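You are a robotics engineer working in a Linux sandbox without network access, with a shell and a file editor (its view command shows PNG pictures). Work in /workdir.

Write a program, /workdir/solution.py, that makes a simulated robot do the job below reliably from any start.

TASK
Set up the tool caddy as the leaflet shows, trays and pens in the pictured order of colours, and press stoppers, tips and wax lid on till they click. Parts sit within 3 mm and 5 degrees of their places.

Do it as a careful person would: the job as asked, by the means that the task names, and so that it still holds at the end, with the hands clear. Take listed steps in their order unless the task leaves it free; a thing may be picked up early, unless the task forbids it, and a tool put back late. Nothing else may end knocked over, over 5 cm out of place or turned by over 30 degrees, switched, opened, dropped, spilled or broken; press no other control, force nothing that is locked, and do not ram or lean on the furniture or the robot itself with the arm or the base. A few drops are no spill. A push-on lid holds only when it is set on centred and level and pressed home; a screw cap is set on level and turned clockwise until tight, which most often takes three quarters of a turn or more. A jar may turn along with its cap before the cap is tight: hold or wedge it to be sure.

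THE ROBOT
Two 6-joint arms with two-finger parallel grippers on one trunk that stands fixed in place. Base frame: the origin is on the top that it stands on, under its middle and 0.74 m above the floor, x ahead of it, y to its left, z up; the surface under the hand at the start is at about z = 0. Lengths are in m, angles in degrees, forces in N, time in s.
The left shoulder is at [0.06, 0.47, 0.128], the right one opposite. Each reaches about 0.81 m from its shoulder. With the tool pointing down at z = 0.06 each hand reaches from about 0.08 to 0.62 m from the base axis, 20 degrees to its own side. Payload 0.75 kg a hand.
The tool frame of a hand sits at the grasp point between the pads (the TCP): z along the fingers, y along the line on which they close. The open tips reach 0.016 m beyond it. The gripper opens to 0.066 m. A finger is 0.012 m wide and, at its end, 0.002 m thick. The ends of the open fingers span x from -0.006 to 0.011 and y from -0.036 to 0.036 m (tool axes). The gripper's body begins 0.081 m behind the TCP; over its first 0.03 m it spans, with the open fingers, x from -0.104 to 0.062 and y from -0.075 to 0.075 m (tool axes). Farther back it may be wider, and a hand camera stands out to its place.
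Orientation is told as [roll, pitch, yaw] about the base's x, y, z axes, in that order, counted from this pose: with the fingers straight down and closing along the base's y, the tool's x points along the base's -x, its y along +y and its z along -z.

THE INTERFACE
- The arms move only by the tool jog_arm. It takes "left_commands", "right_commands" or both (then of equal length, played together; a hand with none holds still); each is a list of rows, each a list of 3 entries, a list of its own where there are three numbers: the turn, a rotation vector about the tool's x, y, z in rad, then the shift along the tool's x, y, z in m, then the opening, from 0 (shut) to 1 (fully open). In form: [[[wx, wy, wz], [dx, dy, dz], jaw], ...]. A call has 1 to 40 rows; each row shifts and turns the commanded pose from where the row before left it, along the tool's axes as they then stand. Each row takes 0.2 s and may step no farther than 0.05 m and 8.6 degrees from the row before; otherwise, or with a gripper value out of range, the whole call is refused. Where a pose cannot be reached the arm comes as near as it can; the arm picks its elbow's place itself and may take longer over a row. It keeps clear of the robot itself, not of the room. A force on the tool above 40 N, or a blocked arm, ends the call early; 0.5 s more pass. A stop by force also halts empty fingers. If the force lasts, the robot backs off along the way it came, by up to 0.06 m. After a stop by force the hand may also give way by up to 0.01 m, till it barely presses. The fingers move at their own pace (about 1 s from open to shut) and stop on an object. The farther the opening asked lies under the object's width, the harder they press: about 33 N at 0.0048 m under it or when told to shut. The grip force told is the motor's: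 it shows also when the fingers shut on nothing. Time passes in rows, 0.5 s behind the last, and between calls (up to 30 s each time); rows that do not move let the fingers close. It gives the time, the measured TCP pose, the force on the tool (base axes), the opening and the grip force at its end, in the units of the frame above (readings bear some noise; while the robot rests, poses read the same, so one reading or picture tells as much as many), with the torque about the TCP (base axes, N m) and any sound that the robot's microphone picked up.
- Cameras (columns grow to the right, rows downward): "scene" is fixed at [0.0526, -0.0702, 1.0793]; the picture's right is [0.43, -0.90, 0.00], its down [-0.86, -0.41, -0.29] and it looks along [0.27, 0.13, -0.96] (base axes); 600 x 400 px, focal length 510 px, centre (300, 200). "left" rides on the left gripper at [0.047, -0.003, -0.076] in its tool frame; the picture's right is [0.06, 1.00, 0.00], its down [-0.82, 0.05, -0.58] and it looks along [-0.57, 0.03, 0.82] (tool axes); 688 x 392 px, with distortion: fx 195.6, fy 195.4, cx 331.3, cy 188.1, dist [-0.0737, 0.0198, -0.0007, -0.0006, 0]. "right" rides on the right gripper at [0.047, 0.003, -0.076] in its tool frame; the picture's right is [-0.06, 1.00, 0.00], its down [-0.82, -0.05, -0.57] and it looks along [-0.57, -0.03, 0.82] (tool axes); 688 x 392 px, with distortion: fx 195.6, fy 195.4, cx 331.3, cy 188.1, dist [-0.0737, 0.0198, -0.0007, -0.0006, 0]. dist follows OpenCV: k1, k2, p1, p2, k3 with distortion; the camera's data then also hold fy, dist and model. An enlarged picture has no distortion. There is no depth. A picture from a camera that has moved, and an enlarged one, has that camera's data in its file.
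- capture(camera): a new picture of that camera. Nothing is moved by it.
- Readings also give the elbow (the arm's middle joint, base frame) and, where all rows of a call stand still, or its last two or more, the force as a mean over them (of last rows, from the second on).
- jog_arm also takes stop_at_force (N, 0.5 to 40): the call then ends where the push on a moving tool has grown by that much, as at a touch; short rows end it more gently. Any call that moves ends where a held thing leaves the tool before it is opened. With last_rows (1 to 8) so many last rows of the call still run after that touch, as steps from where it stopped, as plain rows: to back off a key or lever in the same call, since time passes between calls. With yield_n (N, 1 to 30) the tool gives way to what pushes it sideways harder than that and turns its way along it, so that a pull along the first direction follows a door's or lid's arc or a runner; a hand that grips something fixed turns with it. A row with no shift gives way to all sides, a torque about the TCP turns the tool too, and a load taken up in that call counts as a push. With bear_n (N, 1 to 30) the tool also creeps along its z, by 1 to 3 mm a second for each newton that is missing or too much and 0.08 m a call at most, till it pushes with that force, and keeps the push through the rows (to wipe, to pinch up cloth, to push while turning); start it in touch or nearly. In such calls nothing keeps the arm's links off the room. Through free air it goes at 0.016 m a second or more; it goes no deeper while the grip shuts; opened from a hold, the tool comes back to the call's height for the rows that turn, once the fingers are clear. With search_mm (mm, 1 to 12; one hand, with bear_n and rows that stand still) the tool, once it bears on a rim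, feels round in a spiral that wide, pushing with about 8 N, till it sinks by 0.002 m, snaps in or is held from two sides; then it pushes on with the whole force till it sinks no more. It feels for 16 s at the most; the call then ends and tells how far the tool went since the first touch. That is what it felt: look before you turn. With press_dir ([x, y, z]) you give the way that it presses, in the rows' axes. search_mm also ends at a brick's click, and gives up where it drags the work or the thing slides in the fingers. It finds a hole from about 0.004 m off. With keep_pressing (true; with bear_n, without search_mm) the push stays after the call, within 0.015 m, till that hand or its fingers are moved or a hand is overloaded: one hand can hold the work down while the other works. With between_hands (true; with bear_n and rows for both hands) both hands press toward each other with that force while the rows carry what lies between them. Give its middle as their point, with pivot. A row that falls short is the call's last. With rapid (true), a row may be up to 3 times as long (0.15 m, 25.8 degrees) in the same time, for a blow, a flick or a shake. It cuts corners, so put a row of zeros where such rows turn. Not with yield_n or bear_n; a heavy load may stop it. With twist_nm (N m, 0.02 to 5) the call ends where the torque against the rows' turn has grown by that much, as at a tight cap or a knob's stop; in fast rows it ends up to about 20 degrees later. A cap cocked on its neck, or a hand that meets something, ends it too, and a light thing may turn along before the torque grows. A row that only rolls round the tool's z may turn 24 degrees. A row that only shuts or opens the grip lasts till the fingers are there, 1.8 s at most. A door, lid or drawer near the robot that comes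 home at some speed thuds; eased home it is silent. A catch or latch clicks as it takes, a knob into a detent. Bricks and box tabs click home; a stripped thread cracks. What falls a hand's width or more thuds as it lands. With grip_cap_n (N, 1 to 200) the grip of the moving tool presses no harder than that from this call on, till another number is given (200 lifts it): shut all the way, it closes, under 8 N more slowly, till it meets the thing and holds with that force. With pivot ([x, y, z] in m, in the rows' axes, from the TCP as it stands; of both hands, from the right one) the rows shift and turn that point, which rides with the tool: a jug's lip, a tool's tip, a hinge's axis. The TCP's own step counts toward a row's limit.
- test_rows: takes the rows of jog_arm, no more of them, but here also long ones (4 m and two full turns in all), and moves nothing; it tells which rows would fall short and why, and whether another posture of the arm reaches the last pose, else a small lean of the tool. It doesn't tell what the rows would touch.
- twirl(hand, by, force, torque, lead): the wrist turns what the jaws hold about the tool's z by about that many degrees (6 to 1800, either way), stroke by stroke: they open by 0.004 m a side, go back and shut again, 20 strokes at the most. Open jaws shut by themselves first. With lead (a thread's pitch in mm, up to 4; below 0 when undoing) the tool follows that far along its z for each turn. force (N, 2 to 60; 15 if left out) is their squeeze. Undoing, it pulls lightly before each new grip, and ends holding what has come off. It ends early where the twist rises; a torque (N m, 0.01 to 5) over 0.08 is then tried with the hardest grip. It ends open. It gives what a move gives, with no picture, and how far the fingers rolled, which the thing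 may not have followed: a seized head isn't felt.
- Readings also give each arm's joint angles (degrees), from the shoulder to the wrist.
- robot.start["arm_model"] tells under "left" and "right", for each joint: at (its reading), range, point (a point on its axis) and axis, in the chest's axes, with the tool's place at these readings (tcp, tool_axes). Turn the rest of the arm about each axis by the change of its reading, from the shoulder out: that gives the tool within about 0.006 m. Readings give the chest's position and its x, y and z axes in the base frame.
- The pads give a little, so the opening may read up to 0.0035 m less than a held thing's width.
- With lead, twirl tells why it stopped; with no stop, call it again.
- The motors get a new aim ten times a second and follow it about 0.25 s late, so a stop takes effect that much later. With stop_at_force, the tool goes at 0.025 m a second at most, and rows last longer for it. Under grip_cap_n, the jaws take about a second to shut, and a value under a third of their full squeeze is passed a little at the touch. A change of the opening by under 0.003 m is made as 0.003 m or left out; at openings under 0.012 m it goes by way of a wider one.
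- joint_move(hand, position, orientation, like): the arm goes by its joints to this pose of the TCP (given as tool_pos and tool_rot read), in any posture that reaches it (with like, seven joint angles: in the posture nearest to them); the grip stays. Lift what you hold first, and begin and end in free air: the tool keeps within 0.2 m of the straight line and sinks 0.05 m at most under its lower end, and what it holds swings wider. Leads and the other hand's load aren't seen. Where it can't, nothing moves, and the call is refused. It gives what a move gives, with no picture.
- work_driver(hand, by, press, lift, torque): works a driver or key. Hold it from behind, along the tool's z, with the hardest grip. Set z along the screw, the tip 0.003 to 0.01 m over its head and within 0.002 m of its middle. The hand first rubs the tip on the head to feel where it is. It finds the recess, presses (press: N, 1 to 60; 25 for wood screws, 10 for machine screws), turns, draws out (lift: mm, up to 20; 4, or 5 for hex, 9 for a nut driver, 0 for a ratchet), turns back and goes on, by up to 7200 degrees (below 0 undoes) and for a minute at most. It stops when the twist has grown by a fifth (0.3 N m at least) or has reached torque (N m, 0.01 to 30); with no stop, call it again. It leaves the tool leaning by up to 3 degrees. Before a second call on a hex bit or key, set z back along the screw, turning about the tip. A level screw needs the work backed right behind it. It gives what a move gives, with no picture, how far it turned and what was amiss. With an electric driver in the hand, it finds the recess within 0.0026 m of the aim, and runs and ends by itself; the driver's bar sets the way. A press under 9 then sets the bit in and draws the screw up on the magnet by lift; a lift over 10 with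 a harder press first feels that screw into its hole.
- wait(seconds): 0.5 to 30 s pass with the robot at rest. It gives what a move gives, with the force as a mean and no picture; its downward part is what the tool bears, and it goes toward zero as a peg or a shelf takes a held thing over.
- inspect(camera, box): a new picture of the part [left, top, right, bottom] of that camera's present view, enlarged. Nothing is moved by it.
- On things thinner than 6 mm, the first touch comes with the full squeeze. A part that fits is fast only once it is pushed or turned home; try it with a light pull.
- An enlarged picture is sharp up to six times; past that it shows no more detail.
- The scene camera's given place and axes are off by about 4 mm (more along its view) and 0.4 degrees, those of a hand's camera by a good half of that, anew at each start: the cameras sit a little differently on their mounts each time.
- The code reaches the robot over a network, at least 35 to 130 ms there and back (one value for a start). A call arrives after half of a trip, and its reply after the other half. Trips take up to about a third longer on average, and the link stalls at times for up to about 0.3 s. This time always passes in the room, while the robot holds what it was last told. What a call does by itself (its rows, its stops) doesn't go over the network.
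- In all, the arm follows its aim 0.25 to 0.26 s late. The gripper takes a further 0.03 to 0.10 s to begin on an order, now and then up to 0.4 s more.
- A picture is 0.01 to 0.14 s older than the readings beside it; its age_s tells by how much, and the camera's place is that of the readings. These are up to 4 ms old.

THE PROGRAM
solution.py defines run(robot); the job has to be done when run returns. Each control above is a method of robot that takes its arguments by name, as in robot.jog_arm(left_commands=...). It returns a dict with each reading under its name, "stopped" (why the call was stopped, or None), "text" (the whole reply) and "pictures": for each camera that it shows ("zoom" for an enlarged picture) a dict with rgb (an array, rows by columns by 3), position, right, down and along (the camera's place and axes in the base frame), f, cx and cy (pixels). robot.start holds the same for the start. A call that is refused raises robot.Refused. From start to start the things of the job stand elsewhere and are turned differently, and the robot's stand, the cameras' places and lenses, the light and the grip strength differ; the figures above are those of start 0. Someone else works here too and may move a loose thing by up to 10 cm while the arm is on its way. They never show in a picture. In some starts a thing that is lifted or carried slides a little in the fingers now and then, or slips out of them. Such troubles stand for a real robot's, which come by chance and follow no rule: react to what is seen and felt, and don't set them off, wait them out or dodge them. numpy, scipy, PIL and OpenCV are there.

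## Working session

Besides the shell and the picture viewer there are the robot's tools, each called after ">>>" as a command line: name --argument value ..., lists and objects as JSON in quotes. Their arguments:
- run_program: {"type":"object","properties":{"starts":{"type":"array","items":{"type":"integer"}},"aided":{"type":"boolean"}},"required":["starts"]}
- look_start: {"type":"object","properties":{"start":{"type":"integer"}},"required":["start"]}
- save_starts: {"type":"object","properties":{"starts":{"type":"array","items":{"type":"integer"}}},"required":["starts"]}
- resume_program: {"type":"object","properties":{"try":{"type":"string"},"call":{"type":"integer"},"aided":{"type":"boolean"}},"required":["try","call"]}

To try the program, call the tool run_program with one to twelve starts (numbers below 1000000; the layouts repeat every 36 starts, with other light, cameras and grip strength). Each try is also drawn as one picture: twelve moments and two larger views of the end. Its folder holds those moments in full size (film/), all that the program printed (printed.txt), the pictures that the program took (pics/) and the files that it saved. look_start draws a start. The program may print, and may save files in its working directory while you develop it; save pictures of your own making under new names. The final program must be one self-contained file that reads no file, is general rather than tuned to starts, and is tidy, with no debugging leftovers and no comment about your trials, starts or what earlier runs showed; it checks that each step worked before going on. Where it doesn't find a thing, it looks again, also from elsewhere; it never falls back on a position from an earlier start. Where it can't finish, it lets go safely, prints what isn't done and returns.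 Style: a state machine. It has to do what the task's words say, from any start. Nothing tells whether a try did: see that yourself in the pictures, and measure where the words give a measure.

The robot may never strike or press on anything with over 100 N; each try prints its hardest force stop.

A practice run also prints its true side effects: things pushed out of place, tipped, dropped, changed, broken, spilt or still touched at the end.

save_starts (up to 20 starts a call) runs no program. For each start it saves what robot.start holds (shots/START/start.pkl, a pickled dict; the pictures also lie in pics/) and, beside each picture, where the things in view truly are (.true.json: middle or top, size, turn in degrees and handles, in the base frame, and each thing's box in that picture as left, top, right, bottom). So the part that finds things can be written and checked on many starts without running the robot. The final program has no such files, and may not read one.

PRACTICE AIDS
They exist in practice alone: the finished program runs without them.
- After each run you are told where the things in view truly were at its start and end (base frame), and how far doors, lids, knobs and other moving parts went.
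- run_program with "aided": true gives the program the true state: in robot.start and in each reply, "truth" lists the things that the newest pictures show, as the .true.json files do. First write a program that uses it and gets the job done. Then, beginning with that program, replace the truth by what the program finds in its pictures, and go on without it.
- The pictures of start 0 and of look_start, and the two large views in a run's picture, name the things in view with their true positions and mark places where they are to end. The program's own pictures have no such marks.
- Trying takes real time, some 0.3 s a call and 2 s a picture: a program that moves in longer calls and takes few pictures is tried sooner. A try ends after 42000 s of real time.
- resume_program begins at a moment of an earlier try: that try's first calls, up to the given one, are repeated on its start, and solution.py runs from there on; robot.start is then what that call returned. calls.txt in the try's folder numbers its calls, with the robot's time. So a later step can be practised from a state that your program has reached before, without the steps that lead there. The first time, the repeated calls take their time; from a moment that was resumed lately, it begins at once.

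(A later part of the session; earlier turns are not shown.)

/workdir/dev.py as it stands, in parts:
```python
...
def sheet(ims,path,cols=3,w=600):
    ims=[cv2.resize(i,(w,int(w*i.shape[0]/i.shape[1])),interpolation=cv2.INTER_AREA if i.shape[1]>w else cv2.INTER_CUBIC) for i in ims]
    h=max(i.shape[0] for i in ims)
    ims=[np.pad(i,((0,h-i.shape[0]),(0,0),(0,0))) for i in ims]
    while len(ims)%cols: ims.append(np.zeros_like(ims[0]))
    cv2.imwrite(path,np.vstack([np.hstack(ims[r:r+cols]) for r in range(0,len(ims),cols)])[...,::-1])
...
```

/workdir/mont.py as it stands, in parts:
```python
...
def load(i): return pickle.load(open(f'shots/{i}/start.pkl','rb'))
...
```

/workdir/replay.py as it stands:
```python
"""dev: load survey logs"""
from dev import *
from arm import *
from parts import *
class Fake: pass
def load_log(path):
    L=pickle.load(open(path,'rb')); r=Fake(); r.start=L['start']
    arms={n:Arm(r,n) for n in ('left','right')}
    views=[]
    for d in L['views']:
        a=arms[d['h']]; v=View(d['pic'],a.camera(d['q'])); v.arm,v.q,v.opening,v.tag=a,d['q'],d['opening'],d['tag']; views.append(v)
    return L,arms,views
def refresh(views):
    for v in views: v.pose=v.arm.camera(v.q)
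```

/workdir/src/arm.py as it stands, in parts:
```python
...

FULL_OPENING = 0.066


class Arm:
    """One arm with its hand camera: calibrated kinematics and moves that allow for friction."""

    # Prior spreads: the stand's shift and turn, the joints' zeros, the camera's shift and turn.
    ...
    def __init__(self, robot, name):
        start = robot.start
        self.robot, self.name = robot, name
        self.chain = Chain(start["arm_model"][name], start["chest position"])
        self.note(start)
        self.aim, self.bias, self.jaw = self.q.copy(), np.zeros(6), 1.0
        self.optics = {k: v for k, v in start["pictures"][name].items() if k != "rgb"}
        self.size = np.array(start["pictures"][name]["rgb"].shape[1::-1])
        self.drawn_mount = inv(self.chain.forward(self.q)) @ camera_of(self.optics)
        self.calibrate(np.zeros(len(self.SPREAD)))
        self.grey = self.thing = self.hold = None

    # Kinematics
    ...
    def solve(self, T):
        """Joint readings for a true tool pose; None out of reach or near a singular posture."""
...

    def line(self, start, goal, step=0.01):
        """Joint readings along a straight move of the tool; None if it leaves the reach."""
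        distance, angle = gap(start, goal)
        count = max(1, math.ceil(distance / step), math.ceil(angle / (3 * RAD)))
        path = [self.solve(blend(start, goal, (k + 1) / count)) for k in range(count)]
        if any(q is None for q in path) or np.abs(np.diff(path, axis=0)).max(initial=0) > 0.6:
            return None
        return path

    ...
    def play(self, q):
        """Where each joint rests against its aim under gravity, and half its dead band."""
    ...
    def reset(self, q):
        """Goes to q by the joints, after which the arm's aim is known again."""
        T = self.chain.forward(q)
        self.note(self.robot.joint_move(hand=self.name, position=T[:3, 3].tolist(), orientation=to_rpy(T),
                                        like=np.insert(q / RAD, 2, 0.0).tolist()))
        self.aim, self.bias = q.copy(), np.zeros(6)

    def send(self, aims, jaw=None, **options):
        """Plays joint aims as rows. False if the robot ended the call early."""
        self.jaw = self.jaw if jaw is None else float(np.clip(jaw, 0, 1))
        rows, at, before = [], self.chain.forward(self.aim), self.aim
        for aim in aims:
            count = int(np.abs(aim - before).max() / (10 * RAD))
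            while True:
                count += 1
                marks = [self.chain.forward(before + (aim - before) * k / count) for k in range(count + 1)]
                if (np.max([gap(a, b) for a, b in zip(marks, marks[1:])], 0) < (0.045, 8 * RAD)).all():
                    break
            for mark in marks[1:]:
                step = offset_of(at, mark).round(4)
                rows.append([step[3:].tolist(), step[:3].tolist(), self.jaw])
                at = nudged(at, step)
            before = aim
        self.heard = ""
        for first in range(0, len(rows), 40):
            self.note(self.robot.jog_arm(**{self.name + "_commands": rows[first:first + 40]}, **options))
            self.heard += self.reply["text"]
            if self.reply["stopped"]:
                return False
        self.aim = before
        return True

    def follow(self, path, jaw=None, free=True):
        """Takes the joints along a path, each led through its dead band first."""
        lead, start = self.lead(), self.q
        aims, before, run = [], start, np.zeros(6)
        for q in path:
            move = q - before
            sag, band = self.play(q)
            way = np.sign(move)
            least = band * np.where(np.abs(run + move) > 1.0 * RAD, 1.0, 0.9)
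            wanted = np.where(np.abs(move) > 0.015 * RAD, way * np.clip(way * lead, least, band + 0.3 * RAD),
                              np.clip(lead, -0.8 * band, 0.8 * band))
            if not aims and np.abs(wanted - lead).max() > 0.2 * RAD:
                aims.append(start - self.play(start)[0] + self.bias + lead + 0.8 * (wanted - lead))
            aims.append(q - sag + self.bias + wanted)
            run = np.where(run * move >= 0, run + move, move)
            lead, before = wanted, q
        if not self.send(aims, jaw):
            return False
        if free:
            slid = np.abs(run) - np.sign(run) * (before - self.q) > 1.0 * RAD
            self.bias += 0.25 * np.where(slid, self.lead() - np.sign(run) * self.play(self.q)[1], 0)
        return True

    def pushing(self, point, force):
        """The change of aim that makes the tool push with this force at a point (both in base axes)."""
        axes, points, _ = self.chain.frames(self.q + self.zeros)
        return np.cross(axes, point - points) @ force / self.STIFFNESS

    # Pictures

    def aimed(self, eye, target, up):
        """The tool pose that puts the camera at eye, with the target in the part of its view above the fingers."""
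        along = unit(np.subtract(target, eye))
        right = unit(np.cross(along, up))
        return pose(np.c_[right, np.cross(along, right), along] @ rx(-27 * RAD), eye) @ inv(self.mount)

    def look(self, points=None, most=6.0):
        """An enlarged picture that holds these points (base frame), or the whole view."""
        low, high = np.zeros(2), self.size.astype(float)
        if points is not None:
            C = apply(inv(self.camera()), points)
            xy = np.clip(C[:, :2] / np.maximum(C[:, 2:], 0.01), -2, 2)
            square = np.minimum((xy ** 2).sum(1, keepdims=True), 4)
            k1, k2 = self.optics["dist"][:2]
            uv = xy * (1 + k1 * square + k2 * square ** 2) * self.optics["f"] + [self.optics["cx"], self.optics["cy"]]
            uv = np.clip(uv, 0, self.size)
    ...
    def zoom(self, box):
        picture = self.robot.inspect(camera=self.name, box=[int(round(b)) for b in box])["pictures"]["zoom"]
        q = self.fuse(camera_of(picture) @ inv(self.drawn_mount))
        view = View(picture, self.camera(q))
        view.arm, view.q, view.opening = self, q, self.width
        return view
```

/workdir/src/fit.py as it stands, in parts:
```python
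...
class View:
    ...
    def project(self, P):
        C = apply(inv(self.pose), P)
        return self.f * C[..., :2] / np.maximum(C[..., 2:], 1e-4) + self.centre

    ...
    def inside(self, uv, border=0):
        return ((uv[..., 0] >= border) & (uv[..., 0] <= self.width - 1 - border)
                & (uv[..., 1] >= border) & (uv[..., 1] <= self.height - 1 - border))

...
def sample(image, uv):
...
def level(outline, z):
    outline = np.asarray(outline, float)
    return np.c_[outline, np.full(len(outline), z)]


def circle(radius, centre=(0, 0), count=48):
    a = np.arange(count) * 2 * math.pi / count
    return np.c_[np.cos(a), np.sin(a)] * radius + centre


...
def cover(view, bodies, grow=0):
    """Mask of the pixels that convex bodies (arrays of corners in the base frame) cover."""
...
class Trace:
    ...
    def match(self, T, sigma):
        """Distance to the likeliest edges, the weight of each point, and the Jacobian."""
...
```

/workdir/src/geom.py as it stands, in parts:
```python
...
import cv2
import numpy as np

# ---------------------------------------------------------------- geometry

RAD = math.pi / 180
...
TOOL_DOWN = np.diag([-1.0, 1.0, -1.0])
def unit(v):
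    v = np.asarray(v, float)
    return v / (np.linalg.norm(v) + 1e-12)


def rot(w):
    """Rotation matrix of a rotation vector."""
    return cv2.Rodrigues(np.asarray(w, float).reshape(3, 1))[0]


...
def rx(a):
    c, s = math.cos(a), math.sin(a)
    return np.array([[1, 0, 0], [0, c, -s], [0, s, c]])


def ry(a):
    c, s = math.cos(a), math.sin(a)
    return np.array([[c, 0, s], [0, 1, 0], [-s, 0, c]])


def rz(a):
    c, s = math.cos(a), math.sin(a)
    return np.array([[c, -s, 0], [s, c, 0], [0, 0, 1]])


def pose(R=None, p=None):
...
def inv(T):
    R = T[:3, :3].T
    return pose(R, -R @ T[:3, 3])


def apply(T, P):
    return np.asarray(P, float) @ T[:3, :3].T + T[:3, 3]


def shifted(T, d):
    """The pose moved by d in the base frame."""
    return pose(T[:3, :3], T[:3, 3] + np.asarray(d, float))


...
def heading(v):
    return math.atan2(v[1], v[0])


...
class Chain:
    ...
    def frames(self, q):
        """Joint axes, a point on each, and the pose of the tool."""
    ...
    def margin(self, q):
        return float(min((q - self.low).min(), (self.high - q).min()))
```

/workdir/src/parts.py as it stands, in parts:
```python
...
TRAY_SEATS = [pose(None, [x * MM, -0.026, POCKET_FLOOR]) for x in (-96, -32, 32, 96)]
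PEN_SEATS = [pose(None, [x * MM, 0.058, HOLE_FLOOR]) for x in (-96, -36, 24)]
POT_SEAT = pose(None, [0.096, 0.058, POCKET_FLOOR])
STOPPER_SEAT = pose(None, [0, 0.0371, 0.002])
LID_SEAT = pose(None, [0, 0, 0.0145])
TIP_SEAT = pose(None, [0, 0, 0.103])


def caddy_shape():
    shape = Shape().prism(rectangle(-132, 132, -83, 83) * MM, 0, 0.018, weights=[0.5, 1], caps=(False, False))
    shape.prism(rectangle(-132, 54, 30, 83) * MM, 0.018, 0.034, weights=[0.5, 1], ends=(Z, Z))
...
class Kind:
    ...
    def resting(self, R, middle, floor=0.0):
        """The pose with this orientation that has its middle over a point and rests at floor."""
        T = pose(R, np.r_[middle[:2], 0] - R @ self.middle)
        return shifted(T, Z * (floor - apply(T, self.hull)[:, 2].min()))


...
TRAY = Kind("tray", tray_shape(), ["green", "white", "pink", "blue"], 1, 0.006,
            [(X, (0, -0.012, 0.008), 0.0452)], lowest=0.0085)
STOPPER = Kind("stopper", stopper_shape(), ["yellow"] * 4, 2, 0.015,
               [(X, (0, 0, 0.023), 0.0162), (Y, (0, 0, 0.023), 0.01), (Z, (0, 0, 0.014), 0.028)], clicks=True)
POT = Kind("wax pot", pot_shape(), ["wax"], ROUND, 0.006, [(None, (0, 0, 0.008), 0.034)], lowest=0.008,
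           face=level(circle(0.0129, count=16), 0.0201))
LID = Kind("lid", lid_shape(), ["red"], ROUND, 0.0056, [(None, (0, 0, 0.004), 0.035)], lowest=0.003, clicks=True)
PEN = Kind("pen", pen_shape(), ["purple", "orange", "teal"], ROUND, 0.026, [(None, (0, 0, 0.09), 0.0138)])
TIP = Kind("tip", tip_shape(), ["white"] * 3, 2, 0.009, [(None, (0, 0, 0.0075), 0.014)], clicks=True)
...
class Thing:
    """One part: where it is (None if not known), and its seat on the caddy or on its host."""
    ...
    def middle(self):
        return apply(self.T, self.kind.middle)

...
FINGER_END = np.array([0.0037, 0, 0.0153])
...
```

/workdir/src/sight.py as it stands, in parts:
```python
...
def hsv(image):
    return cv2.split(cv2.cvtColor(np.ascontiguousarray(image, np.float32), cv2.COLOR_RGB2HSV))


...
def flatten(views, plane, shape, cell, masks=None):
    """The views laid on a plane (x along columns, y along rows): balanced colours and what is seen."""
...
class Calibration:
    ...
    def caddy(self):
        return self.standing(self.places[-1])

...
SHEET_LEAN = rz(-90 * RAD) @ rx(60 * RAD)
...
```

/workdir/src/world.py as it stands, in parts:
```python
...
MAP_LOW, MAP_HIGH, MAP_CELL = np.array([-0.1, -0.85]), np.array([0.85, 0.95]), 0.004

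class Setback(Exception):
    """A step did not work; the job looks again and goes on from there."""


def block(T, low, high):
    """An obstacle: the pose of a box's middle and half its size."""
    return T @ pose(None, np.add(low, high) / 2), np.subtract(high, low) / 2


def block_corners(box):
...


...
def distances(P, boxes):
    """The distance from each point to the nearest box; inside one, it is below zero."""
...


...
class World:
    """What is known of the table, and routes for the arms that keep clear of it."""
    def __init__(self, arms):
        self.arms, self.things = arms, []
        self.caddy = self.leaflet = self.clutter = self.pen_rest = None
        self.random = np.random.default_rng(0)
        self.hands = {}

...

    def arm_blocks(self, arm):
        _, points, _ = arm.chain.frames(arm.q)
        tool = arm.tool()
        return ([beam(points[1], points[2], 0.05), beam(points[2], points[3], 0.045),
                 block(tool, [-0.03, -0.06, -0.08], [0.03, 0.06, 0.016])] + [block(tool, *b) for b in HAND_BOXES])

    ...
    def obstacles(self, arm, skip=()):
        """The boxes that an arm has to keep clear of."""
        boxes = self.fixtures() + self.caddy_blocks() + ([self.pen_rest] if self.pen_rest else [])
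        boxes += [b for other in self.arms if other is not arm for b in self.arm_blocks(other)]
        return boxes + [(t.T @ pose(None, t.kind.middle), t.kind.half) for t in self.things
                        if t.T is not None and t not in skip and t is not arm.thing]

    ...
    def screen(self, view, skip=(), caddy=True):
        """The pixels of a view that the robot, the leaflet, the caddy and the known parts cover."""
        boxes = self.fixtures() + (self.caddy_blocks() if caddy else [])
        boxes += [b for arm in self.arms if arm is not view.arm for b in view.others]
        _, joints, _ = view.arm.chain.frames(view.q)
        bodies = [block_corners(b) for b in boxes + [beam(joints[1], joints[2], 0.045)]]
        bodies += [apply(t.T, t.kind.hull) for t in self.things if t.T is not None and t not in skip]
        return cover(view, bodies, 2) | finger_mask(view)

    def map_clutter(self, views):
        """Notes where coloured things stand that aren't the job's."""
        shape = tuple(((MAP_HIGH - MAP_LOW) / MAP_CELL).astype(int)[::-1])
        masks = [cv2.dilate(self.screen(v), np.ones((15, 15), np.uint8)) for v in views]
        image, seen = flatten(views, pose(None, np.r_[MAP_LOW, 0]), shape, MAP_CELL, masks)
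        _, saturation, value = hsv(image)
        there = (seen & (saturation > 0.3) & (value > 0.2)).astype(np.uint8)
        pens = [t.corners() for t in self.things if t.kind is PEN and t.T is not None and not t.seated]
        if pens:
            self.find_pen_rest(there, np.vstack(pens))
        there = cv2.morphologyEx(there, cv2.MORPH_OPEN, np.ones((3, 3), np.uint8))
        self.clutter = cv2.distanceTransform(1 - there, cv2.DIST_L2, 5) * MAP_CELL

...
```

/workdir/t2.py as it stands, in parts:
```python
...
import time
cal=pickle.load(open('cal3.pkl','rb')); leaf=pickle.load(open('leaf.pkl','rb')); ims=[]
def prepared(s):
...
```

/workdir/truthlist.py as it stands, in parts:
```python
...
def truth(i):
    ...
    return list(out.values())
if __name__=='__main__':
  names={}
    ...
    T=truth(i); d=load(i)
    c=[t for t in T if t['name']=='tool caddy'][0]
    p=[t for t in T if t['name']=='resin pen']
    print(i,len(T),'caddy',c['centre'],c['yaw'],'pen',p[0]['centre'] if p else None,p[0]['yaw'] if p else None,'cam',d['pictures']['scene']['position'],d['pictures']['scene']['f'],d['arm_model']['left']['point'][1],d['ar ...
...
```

View /workdir/v/a.png

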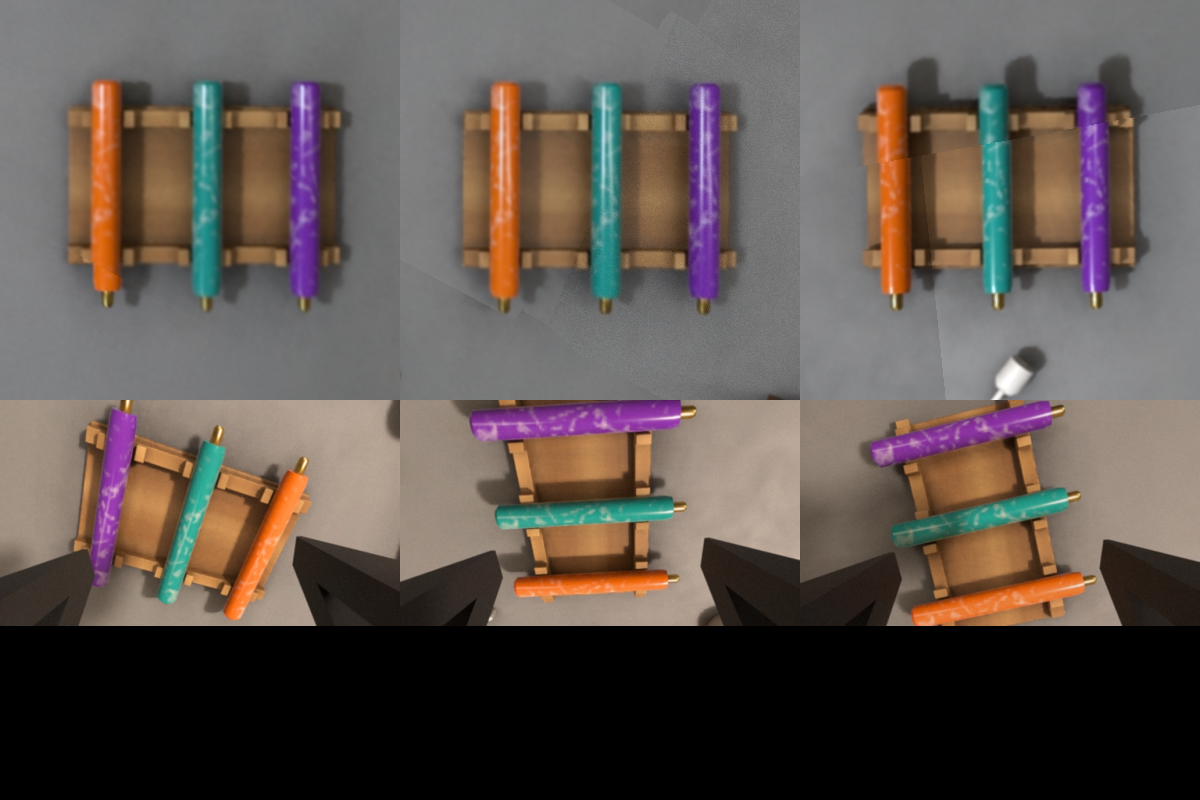

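```bash
cd /workdir && python - <<'E'
s=open('src/world.py').read()
s=s.replace("        self.caddy = self.leaflet = self.clutter = self.pen_rest = None\n","        self.caddy = self.leaflet = self.clutter = None\n        self.pen_rest = {}\n")
s=s.replace("([self.pen_rest] if self.pen_rest else [])","sum(self.pen_rest.values(), [])")
s=s.replace("t.kind.half) for t in self.things\n","t.kind.half + 0.002 * (not t.seated)) for t in self.things\n")
s=s.replace("for b in view.others]","for b in self.arm_blocks(arm)]")
i=s.index("    def map_clutter")
s=s[:i]+'''    def put(self, thing, T):
        """Notes where a part lies, and the piece of the rest under a pen that lies on it."""
        thing.T = T
        if thing.kind is PEN and abs(T[2, 2]) < 0.1 and abs(T[2, 3] - PEN_REST_FLOOR - 0.007) < 0.003:
            foot = pose(rz(heading(T[:3, 2])), T[:3, 3] * [1, 1, 0])
            self.pen_rest[thing] = [block(foot, [x0, -0.03, 0], [x1, 0.03, z]) for x0, x1, z in PEN_REST]

    def map_clutter(self, views):
        """Notes where coloured things stand that aren't the job's."""
        shape = tuple(((MAP_HIGH - MAP_LOW) / MAP_CELL).astype(int)[::-1])
        rest = [block_corners(b) for b in sum(self.pen_rest.values(), [])]
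        masks = [cv2.dilate(self.screen(v) | cover(v, rest), np.ones((19, 19), np.uint8)) for v in views]
        image, seen = flatten(views, pose(None, np.r_[MAP_LOW, 0]), shape, MAP_CELL, masks)
        _, saturation, value = hsv(image)
        there = (seen & (saturation > 0.33) & (value > 0.2)).astype(np.uint8)
        there = cv2.morphologyEx(there, cv2.MORPH_OPEN, np.ones((3, 3), np.uint8))
        self.clutter = cv2.distanceTransform(1 - there, cv2.DIST_L2, 5) * MAP_CELL
'''
s=s.replace('''class Setback(Exception):
    """A step did not work; the job looks again and goes on from there."""


''','')
open('src/world.py','w').write(s)

s=open('src/parts.py').read()
s=s.replace("TIP_SEAT = pose(None, [0, 0, 0.103])\n","""TIP_SEAT = pose(None, [0, 0, 0.103])
PEN_REST_FLOOR = 0.012
# The rest's rails and plate: from and to where along a pen that lies on it, and their height.
PEN_REST = [(0.011, 0.023, 0.021), (0.081, 0.093, 0.021), (0.011, 0.093, 0.006)]
""")
s=s.replace("[(None, (0, 0, 0.09), 0.0138)]","[(None, (0, 0, z), 0.0138) for z in (0.058, 0.046)]").replace("(0, 0, 0.023)","(0, 0, 0.0215)")
open('src/parts.py','w').write(s)

s=open('src/arm.py').read()
s=s.replace('''FULL_OPENING = 0.066
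''','''FULL_OPENING = 0.066


class Setback(Exception):
    """A step did not work; the job looks again and goes on from there."""
''')
s=s.replace('''        """Plays joint aims as rows. False if the robot ended the call early."""
        self.jaw = self.jaw if jaw is None else float(np.clip(jaw, 0, 1))''','''        """Plays joint aims as rows."""
        self.jaw = self.jaw if opening is None else float(np.clip(opening / FULL_OPENING, 0, 1))''')
s=s.replace("def send(self, aims, jaw=None, **options):","def send(self, aims, opening=None):").replace(", **options))","))")
s=s.replace("        self.heard = \"\"\n","")
s=s.replace('''            self.heard += self.reply["text"]
            if self.reply["stopped"]:
                return False
        self.aim = before
        return True
''','''            self.clicks += "click" in self.reply["text"]
            trace_sound(self.reply)
            if self.reply["stopped"]:
                self.aim, self.astray = self.q.copy(), True
                raise Setback(self.reply["stopped"])
        self.aim = before
''')
s=s.replace("def follow(self, path, jaw=None, free=True):","def follow(self, path, opening=None, free=True):")
s=s.replace('''        if not self.send(aims, jaw):
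            return False
''','''        self.send(aims, opening)
''').replace('''self.play(self.q)[1], 0)
        return True
''','''self.play(self.q)[1], 0)

    def move(self, *poses, step=0.01, rows=3, opening=None, free=True):
        """Takes the tool along straight lines through these poses."""
        path, at = [], self.tool() if free else self.goal
        for T in poses:
            piece = self.line(at, T, step, rows)
            if piece is None:
                raise Setback("a straight move is out of reach")
            path, at = path + piece, T
        self.goal = at
        self.follow(path, opening, free)

    def settle(self, T, point, tolerance, tries=5):
        """Moves until a point of the tool is where pose T has it, within tolerance sideways and twice that in height."""
        for _ in range(tries):
            self.move(T)
            miss = apply(self.tool(), point) - apply(T, point)
            trace("settle", miss * 1000)
            if np.linalg.norm(miss * [1, 1, 0.5]) < tolerance:
                break

    def grip(self, opening):
        self.send([self.aim], opening)
''')
s=s.replace("def line(self, start, goal, step=0.01):","def line(self, start, goal, step=0.01, rows=1):").replace("count = max(1, math.ceil(distance / step)","count = max(rows, math.ceil(distance / step)")
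s=s.replace("self.grey = self.thing = self.hold = None\n","self.grey = self.thing = self.hold = self.goal = None\n        self.clicks, self.astray = 0, False\n")
s=s.replace("self.aim, self.bias = q.copy(), np.zeros(6)","self.aim, self.bias, self.astray = q.copy(), np.zeros(6), False")
s=s.replace("        view.arm, view.q, view.opening = self, q, self.width\n","        view.arm, view.q, view.opening = self, q, self.width\n        trace_view(view)\n")
open('src/arm.py','w').write(s)
s=open('src/geom.py').read()
s=s.replace("import numpy as np\n","import numpy as np\nfrom tracing import *\n"); open('src/geom.py','w').write(s)
E
cat > src/tracing.py <<'E'
"""dev only: lines that start with 'trace' are removed by the build"""
import numpy as np, cv2, os, pickle
ON={'print':False,'views':[], 'n':0}
def fmt(a):
    if isinstance(a,np.ndarray): return '['+' '.join(f'{x:.1f}' for x in a.ravel())+']'
    if isinstance(a,(float,np.floating)): return f'{a:.2f}'
    return str(a)
def trace(*a):
    if ON['print']: print('    .',*[fmt(x) for x in a],flush=True)
def trace_sound(r):
    for l in r['text'].split('\n'):
        if not l.startswith(('t:','left_','right_','chest','left joints','right joints','stops so far')): trace('>>',l[:200])
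def trace_view(v): ON['n']+=1; v.number=ON['n']
def trace_fit(tag,view,fit,T0=None):
    if not ON['print']: return
    im=view.rgb.copy()
    for t in fit.traces:
        if t.view is view:
            uv,_=t.lines(fit.T); w=t.match(fit.T,1.0)[1]/t.weight
            for p,x in zip(uv,w): cv2.circle(im,(int(p[0]*4),int(p[1]*4)),4,(0,255,0) if x>0.4 else (255,0,255),-1,cv2.LINE_AA,2)
    os.makedirs('fits',exist_ok=True); name=f"{view.number:03d}_{tag.replace(' ','-')}"
    cv2.putText(im,f'{name} {fit.score:.2f}',(4,16),0,0.55,(255,255,0),1); cv2.imwrite(f'fits/{name}.jpg',im[...,::-1])
    d=''
    if T0 is not None:
        d=fmt((fit.T[:3,3]-T0[:3,3])*1000)+fmt(np.degrees(cv2.Rodrigues(fit.T[:3,:3]@T0[:3,:3].T)[0]))
    trace('fit',name,fit.score,d)
E
cat > src/plan.py <<'E'
from world import *

# -------------------------------------------------------- choosing a grasp

HOVER = 0.035
SPARE = 0.016
LET_GO = 0.007


class Grasp:
    """An arm's hold on a part: the tool's pose in the part's frame."""

    def __init__(self, arm, G, width, cost):
        self.arm, self.G, self.width, self.cost = arm, G, width, cost


def grasps(kind, T, arms):
    """The ways to take hold of a part that rests at T, closing on a level line."""
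    R, foot = T[:3, :3], apply(T, kind.hull)[:, 2].min()
    upright = abs(R[2, 2]) > 0.7
    for number, (axis, point, width) in enumerate(kind.grips):
        if axis is not None:
            lines = [R @ axis, -R @ axis]
        elif upright:
            lines = [R @ rz(a * RAD) @ X for a in range(0, 360, 20)]
        else:
            lines = [unit(np.cross(R[:, 2], Z)), unit(np.cross(Z, R[:, 2]))]
        for y in (y for y in lines if abs(y[2]) < 0.4):
            for tilt in np.arange(-45, 46, 15) if upright else np.arange(-60, 61, 7.5):
                z = rot(y * tilt * RAD) @ unit(y * y[2] - Z)
                x = np.cross(y, z)
                end = apply(T, point) + 0.0015 * z
                end += z / z[2] * max(0, foot + kind.lowest - end[2] + 0.005 * abs(x[2]))
                G = inv(T) @ pose(np.c_[x, y, z], end) @ pose(None, -FINGER_END)
                yield from (Grasp(arm, G, width, 0.2 * number) for arm in arms)


def strain(arm, tool):
    """The cost of working at a tool pose; infinite out of reach."""
    q = arm.solve(tool)
    if q is None:
        return math.inf
    near_limit = np.array([55 * RAD - q[2], 30 * RAD - q[4], 15 * RAD - arm.chain.margin(q), abs(q[3]) - 100 * RAD])
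    return math.acos(min(1, -tool[2, 2])) ** 2 + 5 * (np.maximum(near_limit, 0) ** 2).sum()


class Planner:
    """Picks the arm, the grasp and where the part goes next: its seat, or a better spot on the table."""

    def __init__(self, world, thing):
        self.world, self.thing, self.kind = world, thing, thing.kind
        self.boxes = {}
        for arm in world.arms:
            self.boxes[arm] = world.obstacles(arm, [thing], parked=True)

    def possible(self, grasp, T, spare, rise):
        """Whether the hand can come straight down to the part at T, with its fingers that much apart."""
        arm, tool = grasp.arm, T @ grasp.G
        path = [arm.solve(shifted(tool, Z * h)) for h in (0, rise / 2, rise)]
        return (all(q is not None for q in path) and np.abs(np.diff(path, axis=0)).max() < 0.5
                and all(self.world.room(arm, q, self.boxes[arm], grasp.width + spare) >= 0 for q in path))

    def picks(self, T):
        """The grasps that work on the part at T, cheapest first."""
        options = [(g.cost + strain(g.arm, T @ g.G), g) for g in grasps(self.kind, T, self.world.arms)]
        options = sorted((o for o in options if o[0] < math.inf), key=lambda o: o[0])
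        return [(cost, g) for cost, g in options if self.possible(g, T, SPARE, HOVER)]

    def seatings(self, grasp, seat):
        """The part's poses in its seat that this grasp can reach, cheapest first, each with its cost."""
        options = []
        for k in range(self.kind.turns):
            T = seat @ pose(rz(2 * math.pi * k / self.kind.turns))
            tool = T @ grasp.G
            if tool[2, 2] < -0.45 and apply(grasp.G, FINGER_END)[2] > self.kind.sink * self.kind.inside:
                options.append((strain(grasp.arm, tool) + 0.4 * max(0, -tool[2, 0]), T))
        return sorted((o for o in options if o[0] < math.inf), key=lambda o: o[0])

    def seating(self, grasp, seat):
        return next((o for o in self.seatings(grasp, seat) if self.possible(grasp, o[1], LET_GO, self.kind.sink + 0.03)), None)

    def direct(self, picks, seat):
        """The cheapest grasp that takes the part to its seat: cost, grasp and the part's pose there."""
        best = None
        for cost, grasp in picks:
            if best and cost > best[0]:
                break
            options = self.seatings(grasp, seat)
            if options and (best is None or cost + options[0][0] < best[0]):
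                found = self.seating(grasp, seat)
                if found and (best is None or cost + found[0] < best[0]):
                    best = cost + found[0], grasp, found[1]
        return best

    def spots(self, R, count):
        """Poses on free parts of the table, turned at random about the upright."""
        world = self.world
        places = level(world.random.uniform([0.15, -0.4], [0.52, 0.5], (8 * count, 2)), 0)
        boxes = self.boxes[world.arms[0]] + self.boxes[world.arms[1]]
        room = np.minimum(distances(places, boxes), sample(world.clutter, (places[:, :2] - MAP_LOW) / MAP_CELL))
        places = places[room > np.linalg.norm(self.kind.half) + 0.03][:count]
        return [self.kind.resting(rz(world.random.uniform(0, 2 * math.pi)) @ R, p) for p in places]

    def by_table(self, picks, seat):
        """The cheapest move to a spot on the table from which the part can go to its seat."""
        spots = self.spots(self.thing.T[:3, :3], 250)
        finals = [(self.seating(g, seat), g) for g in grasps(self.kind, spots[0], self.world.arms)] if spots else []
        finals = sorted(((found[0] + g.cost, g) for found, g in finals if found), key=lambda o: o[0])[:40]
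        options = []
        for T in spots:
            legs = [sorted(((cost + strain(g.arm, T @ g.G), g) for cost, g in leg), key=lambda o: o[0])[:3]
                    for leg in (picks[:40], finals)]
            far = np.linalg.norm(T[:3, 3] - self.thing.T[:3, 3]) + np.linalg.norm(T[:3, 3] - seat[:3, 3])
            options += [(a + b + 0.5 * far, first, second, T) for a, first in legs[0] for b, second in legs[1] if a + b < math.inf]
        for cost, first, second, T in sorted(options, key=lambda o: o[0])[:300]:
            if self.possible(first, T, LET_GO, HOVER) and self.possible(second, T, SPARE + 0.01, HOVER):
                return cost, first, T
        return None

    def choose(self, seat):
        """The grasp, the part's next pose, and whether that is its seat; None if there is no way."""
        picks = self.picks(self.thing.T)
        best = self.direct(picks, seat)
        if best:
            return best[1], best[2], True
        best = self.by_table(picks, seat)
        return best and (best[1], best[2], False)
E
python - <<'E'
s=open('/workdir/src/plan.py').read()
s=s.replace(" and apply(grasp.G, FINGER_END)[2] > self.kind.sink * self.kind.inside:",":")
s=s.replace('''        self.boxes = {}
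        for arm in world.arms:
            self.boxes[arm] = world.obstacles(arm, [thing], parked=True)
''','''        self.boxes = {arm: world.obstacles(arm, [thing]) for arm in world.arms}
''')
open('/workdir/src/plan.py','w').write(s)
s=open('/workdir/src/world.py').read()
s=s.replace('''    def arm_blocks(self, arm):
        _, points, _ = arm.chain.frames(arm.q)
        tool = arm.tool()
''','''    def arm_blocks(self, arm):
        """The boxes round an arm where it is parked."""
        _, points, tool = arm.chain.frames(arm.parking)
''')
open('/workdir/src/world.py','w').write(s)
s=open('/workdir/src/arm.py').read()
s=s.replace("        self.clicks, self.astray = 0, False\n","        self.clicks, self.astray = 0, False\n        self.parking = self.solve(pose(TOOL_DOWN, [0.3, self.chain.shoulder[1], 0.3]))\n")
open('/workdir/src/arm.py','w').write(s)
E
cat > t7.py <<'E'
# offline check of the planner on all layouts from the truth
from dev import *
from plan import *
from mont import load
from truthlist import truth
import time
leaf=pickle.load(open('leaf.pkl','rb'))
class R: pass
def setup(i):
    r=R(); r.start=load(i); arms=[Arm(r,'left'),Arm(r,'right')]; w=World(arms); tr=truth(i)
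    c=[t for t in tr if t['name']=='tool caddy'][0]; w.caddy=pose(rz(c['yaw']*RAD),c['centre'][:2]+[0])
    w.leaflet=pose(rz(heading(leaf[i][:3,0])+math.pi/2)@SHEET_LEAN,[leaf[i][0,3],leaf[i][1,3],0.004]); w.clutter=np.ones((450,237),np.float32)
    for kind,name,R0,fl in ((TRAY,'spouted tray',np.eye(3),0),(STOPPER,'spout stopper',rx(90*RAD),0),(POT,'wax pot',np.eye(3),0),(LID,'wax pot lid',np.eye(3),0),(PEN,'resin pen',rx(90*RAD),0.012),(TIP,'placer tip',ry(90*RAD),0)):
        for k,t in enumerate([t for t in tr if t['name']==name]):
            th=Thing(kind,kind.colours[k]); w.things.append(th); w.put(th,kind.resting(rz(t['yaw']*RAD)@R0,np.array(t['centre']),fl))
            th.seat={TRAY:lambda:TRAY_SEATS[k],STOPPER:lambda:TRAY_SEATS[k]@STOPPER_SEAT,POT:lambda:POT_SEAT,LID:lambda:POT_SEAT@LID_SEAT,PEN:lambda:PEN_SEATS[k],TIP:lambda:PEN_SEATS[k]@TIP_SEAT}[kind]()
    return w
if __name__=='__main__':
  for i in map(int,sys.argv[1:]):
    w=setup(i); out=[]; t0=time.time()
    for th in w.things:
        seat=w.caddy@th.seat; s=th.kind.name[:2]+':'
        for n in range(3):
            p=Planner(w,th).choose(seat)
            if not p: s+='FAIL'; break
            g,T,final=p; tilt=lambda T:round(math.degrees(math.acos(min(1,-T[2,2])))*(1 if T[2,0]>=0 else -1))
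            s+=g.arm.name[0].upper()+(f'{tilt(th.T@g.G)}/{tilt(T@g.G)}' if tilt(th.T@g.G) or tilt(T@g.G) else '')+('' if final else '>'); th.T=T
            if final: break
        th.T=seat; th.seated=True; out.append(s)
    print(i,*out,round(time.time()-t0),flush=True)
E
(python t7.py $(seq 0 2 34) > a.txt & python t7.py $(seq 1 2 35) > b.txt; wait); sort -n a.txt b.txt | head -8; echo; cat a.txt b.txt | tr ' ' '\n' | grep : | sed 's/[-0-9/]//g' | sort | uniq -c; grep FAIL a.txt b.txt
```

```text
0 tr:L tr:L tr:L tr:L30/30 st:L-45/45 st:L>L-45/45 st:L>L-45/45 st:L>L-38/53 wa:R pe:R-30/60 pe:R-45/45 pe:R-45/45 ti:R-38/53 ti:R-45/45 ti:R-45/45 4
1 tr:L tr:L tr:L30/30 tr:R st:L-45/45 st:L-38/53 st:L-45/45 st:L>R-45/45 wa:R pe:R>R-45/45 pe:R-38/53 pe:R>R-45/45 ti:R-45/45 ti:R45/-45 ti:R-38/53 4
2 tr:L tr:L tr:FAIL tr:R st:L-45/45 st:L38/-53 st:L45/-45 st:L>R-45/45 wa:R li:R pe:R-30/60 pe:R-45/45 pe:R-45/45 ti:FAIL ti:R-30/60 3
3 tr:L tr:L tr:L tr:L st:L30/30>L-45/45 st:L>L-45/45 st:L>L-45/45 st:L30/-60 wa:R pe:R-30/60 pe:R-45/45 pe:R-30/60 ti:R>R-45/45 ti:R-45/45 ti:R-45/45 3
4 tr:L tr:L tr:L30/30 tr:L>R15/15 st:L-45/45 st:L>L-45/45 st:L-38/53 st:L>R-45/45 wa:R pe:R-30/60 pe:R-23/-23>R-45/45 pe:R-30/60 ti:R-45/45 ti:R-45/45 ti:R-45/45 4
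5 tr:L tr:L tr:L tr:L st:L>L-45/45 st:L-45/45 st:L38/-53 wa:L li:L pe:R-38/53 pe:L-45/45 pe:L-38/53 ti:L>L-45/45 ti:R>L-45/45 ti:R>L-45/45 4
6 tr:L tr:L tr:L tr:L15/15 st:L-38/53 st:L30/-60 st:L-45/45 st:L>L-45/45 wa:L pe:R-45/45 pe:R-45/45 pe:R-45/45 ti:R>L-45/45 ti:R>L-45/45 ti:R>L-45/45 4
7 tr:L tr:L tr:L tr:L st:L-45/45 st:L-53/38 st:L-53/38 st:L-53/38 wa:L30/30 pe:R-45/45 pe:R-45/45 pe:R-45/45 ti:R-15/-15>L-45/45 ti:L-38/53 ti:R>L-45/45 2

      1 li:L
      5 li:R
      2 pe:L
     94 pe:R
     12 pe:R>R
      2 st:FAIL
     88 st:L
     30 st:L>L
     12 st:L>R
      7 st:R
      3 st:R>R
      6 ti:FAIL
      5 ti:L
      4 ti:L>L
      2 ti:L>R
     72 ti:R
      8 ti:R>L
      8 ti:R>R
      6 tr:FAIL
    125 tr:L
      2 tr:L>L
      3 tr:L>R
      7 tr:R
      4 wa:L
     32 wa:R
a.txt:2 tr:L tr:L tr:FAIL tr:R st:L-45/45 st:L38/-53 st:L45/-45 st:L>R-45/45 wa:R li:R pe:R-30/60 pe:R-45/45 pe:R-45/45 ti:FAIL ti:R-30/60 3
a.txt:8 tr:L tr:L tr:L tr:FAIL st:L>L-45/45 st:L-45/45 st:L>L-45/45 st:L-45/45 wa:R pe:R-45/45 pe:R-45/45 pe:R-45/45 ti:FAIL ti:R-45/45 ti:R-45/45 3
a.txt:26 tr:L tr:L tr:L15/15 tr:L45/45 st:L-38/53 st:L-38/53 st:L-45/45 st:L30/-60 wa:R pe:R-45/45 pe:R-45/45 pe:R-45/45 ti:FAIL ti:R>R-45/45 ti:R>R-45/45 2
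a.txt:30 tr:FAIL tr:L45/45 tr:L15/15 tr:L st:L>R-45/45 st:L>L-45/45 st:L-45/45 st:L>L-45/45 wa:R15/15 pe:R-38/53 pe:R-45/45 pe:R-45/45 ti:L>L-45/45 ti:R-45/45 ti:R-45/45 5
b.txt:11 tr:L tr:L tr:L tr:L st:L-38/53 st:L-45/45 st:L>L-45/45 st:L-45/45 wa:R pe:R-38/53 pe:R-45/45 pe:R-45/45 ti:FAIL ti:R-45/45 ti:R-45/45 2
b.txt:13 tr:L tr:FAIL tr:FAIL tr:L>R st:L30/-60 st:L-45/45 st:L-45/45 st:L>R-45/45 wa:R pe:R-30/60 pe:R-45/45 pe:R-45/45 ti:R-38/53 ti:R-30/60 ti:R-45/45 3
b.txt:15 tr:L tr:L tr:L tr:L15/15 st:L-45/45 st:L>L-45/45 st:L>L-45/45 st:L-45/45 wa:R15/15 pe:R-38/53 pe:R-45/45 pe:R-45/45 ti:L>L-38/53 ti:FAIL ti:R>R-45/45 3
b.txt:17 tr:L tr:L tr:L tr:FAIL st:L45/-45 st:L>L-53/38 st:L>L-53/38 st:FAIL wa:R li:R pe:R-45/45 pe:R-45/45 pe:R-45/45 ti:L15/15>R-45/45 ti:R-45/45 5
b.txt:29 tr:L-15/-15>L tr:L tr:L tr:L st:L-45/45 st:L-45/45 st:L-45/45 st:L-45/45 wa:R pe:R-45/45 pe:R-45/45 pe:R-45/45 ti:FAIL ti:R-45/45 ti:R>R-45/45 4
b.txt:33 tr:L tr:L tr:L15/15 tr:L45/45 st:R30/-60 st:FAIL st:L>L-45/45 st:L30/-60 wa:R pe:R>R-45/45 pe:R-38/53 pe:R>R-45/45 ti:R-45/45 ti:R45/-45 ti:R45/-45 3
```

```bash
cd /workdir && cat > t6.py <<'E'
from t7 import *
for i in (2,8,26,30,11,13,15,17,29,33):
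    w=setup(i)
    for th in w.things:
        seat=w.caddy@th.seat; P=Planner(w,th); picks=P.picks(th.T)
        if not picks or not P.choose(seat):
            G=list(grasps(th.kind,th.T,w.arms)); reach=[g for g in G if g.arm.solve(th.T@g.G) is not None]
            best=max([(w.room(g.arm,g.arm.solve(th.T@g.G),P.boxes[g.arm],g.width+SPARE),g.arm.name) for g in reach],default=None)
            print(i,th.kind.name,th.middle.round(3),'yaw',round(heading(th.T[:3,0])/RAD),'picks',len(picks),'reach',len(reach),best,'leaf',w.leaflet[:2,3].round(3),'in leaf',apply(inv(w.leaflet),th.middle).round(3),'caddy',w.caddy[:2,3],round(heading(w.caddy[:3,0])/RAD),th.seat[:2,3])
        th.T=seat; th.seated=True
E
python t6.py
```

```text
2 tray [0.626 0.252 0.008] yaw 124 picks 0 reach 6 (-0.019964618059592786, 'left') leaf [ 0.524 -0.039] in leaf [-0.291  0.055 -0.086] caddy [ 0.349 -0.027] -92 [ 0.032 -0.026]
2 tip [ 0.47  -0.004  0.007] yaw -161 picks 0 reach 22 (-0.0076310915900984445, 'right') leaf [ 0.524 -0.039] in leaf [-0.035 -0.024  0.048] caddy [ 0.349 -0.027] -92 [-0.096  0.058]
8 tray [0.109 0.047 0.008] yaw -151 picks 0 reach 24 (-0.00026536925351123013, 'left') leaf [0.444 0.058] in leaf [ 0.028 -0.163  0.292] caddy [0.28 0.03] -90 [ 0.096 -0.026]
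8 tip [0.415 0.022 0.007] yaw -117 picks 0 reach 31 (-0.007510937413572706, 'right') leaf [0.444 0.058] in leaf [ 0.037 -0.011  0.025] caddy [0.28 0.03] -90 [-0.096  0.058]
26 tip [ 0.446 -0.043  0.007] yaw 177 picks 0 reach 28 (-0.0011852151943767862, 'right') leaf [0.493 0.002] in leaf [ 0.044 -0.021  0.043] caddy [ 0.33 -0.02] -90 [-0.096  0.058]
30 tray [0.558 0.321 0.008] yaw 24 picks 9 reach 10 (0.007699999999862034, 'left') leaf [ 0.511 -0.04 ] in leaf [-0.355  0.045 -0.069] caddy [ 0.374 -0.029] 96 [-0.096 -0.026]
11 tip [0.46  0.08  0.007] yaw 58 picks 0 reach 31 (-0.007059419356141367, 'right') leaf [0.496 0.034] in leaf [-0.045 -0.016  0.034] caddy [0.33 0.08] -90 [-0.096  0.058]
13 tray [0.463 0.094 0.008] yaw 178 picks 0 reach 12 (-0.0034704284474492467, 'left') leaf [0.494 0.011] in leaf [-0.082 -0.013  0.031] caddy [ 0.331 -0.042] -91 [-0.032 -0.026]
13 tray [0.569 0.307 0.008] yaw 110 picks 0 reach 9 (0.0051415402989598916, 'left') leaf [0.494 0.011] in leaf [-0.298  0.037 -0.055] caddy [ 0.331 -0.042] -91 [ 0.032 -0.026]
15 tip [ 0.531 -0.207  0.007] yaw 179 picks 0 reach 21 (-0.0028204642993634016, 'right') leaf [0.523 0.036] in leaf [ 0.243  0.01  -0.011] caddy [0.349 0.023] -95 [-0.036  0.058]
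17 tray [0.31  0.11  0.008] yaw -105 picks 14 reach 14 (0.007699999999913776, 'left') leaf [0.507 0.019] in leaf [-0.074 -0.098  0.179] caddy [ 0.2   -0.035] 180 [ 0.096 -0.026]
17 stopper [0.417 0.083 0.005] yaw -4 picks 47 reach 59 (0.0026999999997822763, 'left') leaf [0.507 0.019] in leaf [-0.056 -0.047  0.083] caddy [ 0.2   -0.035] 180 [0.096  0.0111]
29 tip [ 0.49  -0.071  0.007] yaw -55 picks 0 reach 20 (0.0046999999997856205, 'right') leaf [ 0.531 -0.003] in leaf [ 0.068 -0.018  0.038] caddy [0.311 0.01 ] 178 [-0.096  0.058]
33 stopper [ 0.448 -0.026  0.005] yaw -125 picks 0 reach 36 (0.0015289999997875853, 'right') leaf [ 0.522 -0.044] in leaf [-0.019 -0.036  0.065] caddy [ 0.33 -0.02] -90 [-0.032   0.0111]
```

```bash
cd /workdir && cat > t5.py <<'E'
from t2 import *
from world import *
ims=[]
for s in (3,7):
    L,arms,views=prepared(s); w=World(list(arms.values()))
    V=[v for v in views if v.tag=='survey' and v.inside(v.project(np.array([0.03,0,0.03])),20)]
    for v in V[:2]:
        im=cv2.convertScaleAbs(v.rgb,alpha=1.5)
        for r,z,c in ((0.045,0,(255,0,0)),(0.045,0.08,(255,255,0)),(0.025,0.15,(0,255,0))):
            cv2.polylines(im,[v.project(level(circle(r,(0.02,0)),z)).astype(np.int32)],True,c,1)
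        ims.append(im)
sheet(ims,'v/a.png',2,600)
E
python t5.py
```

```text
(no output)
```

View /workdir/v/a.png

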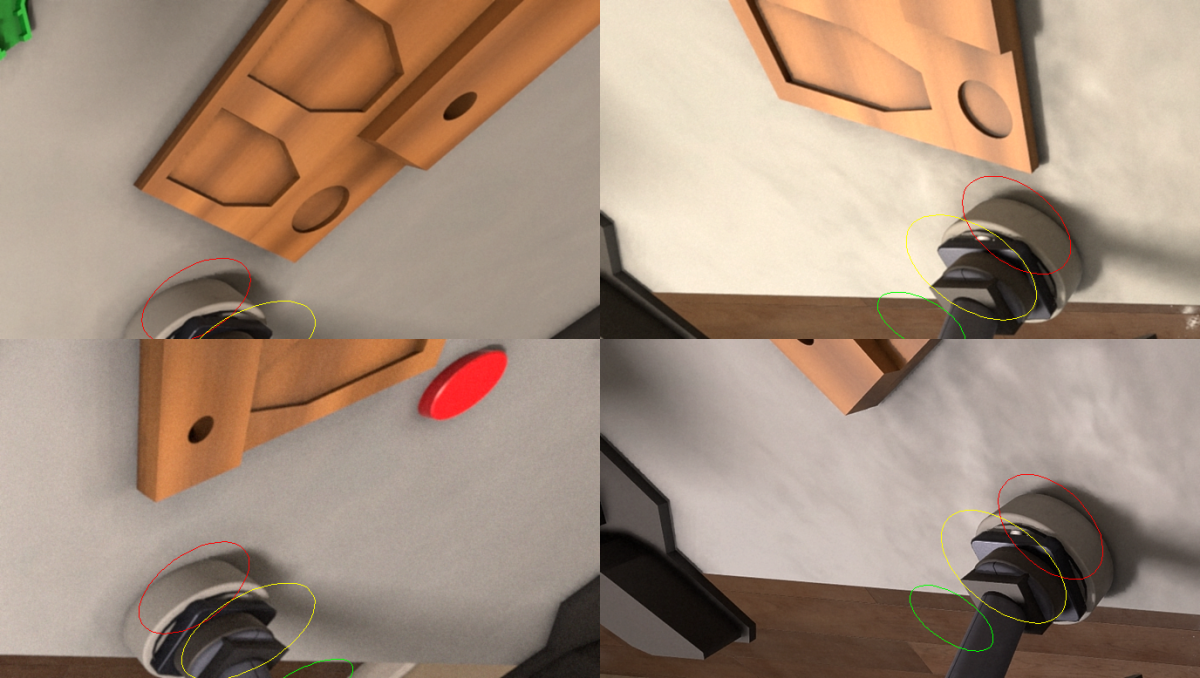

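```bash
cd /workdir && python - <<'E'
s=open('t5.py').read()
s=s.replace("((0.045,0,(255,0,0)),(0.045,0.08,(255,255,0)),(0.025,0.15,(0,255,0)))","((0.047,0,(255,0,0)),(0.047,0.028,(255,0,0)),(0.03,0.07,(255,255,0)),(0.016,0.10,(0,255,0)),(0.016,0.14,(0,255,0)))").replace("(0.02,0)),z","(0,0)),z").replace("(3,7)","(7,5)")
open('t5.py','w').write(s)
E
python t5.py
```

```text
(no output)
```

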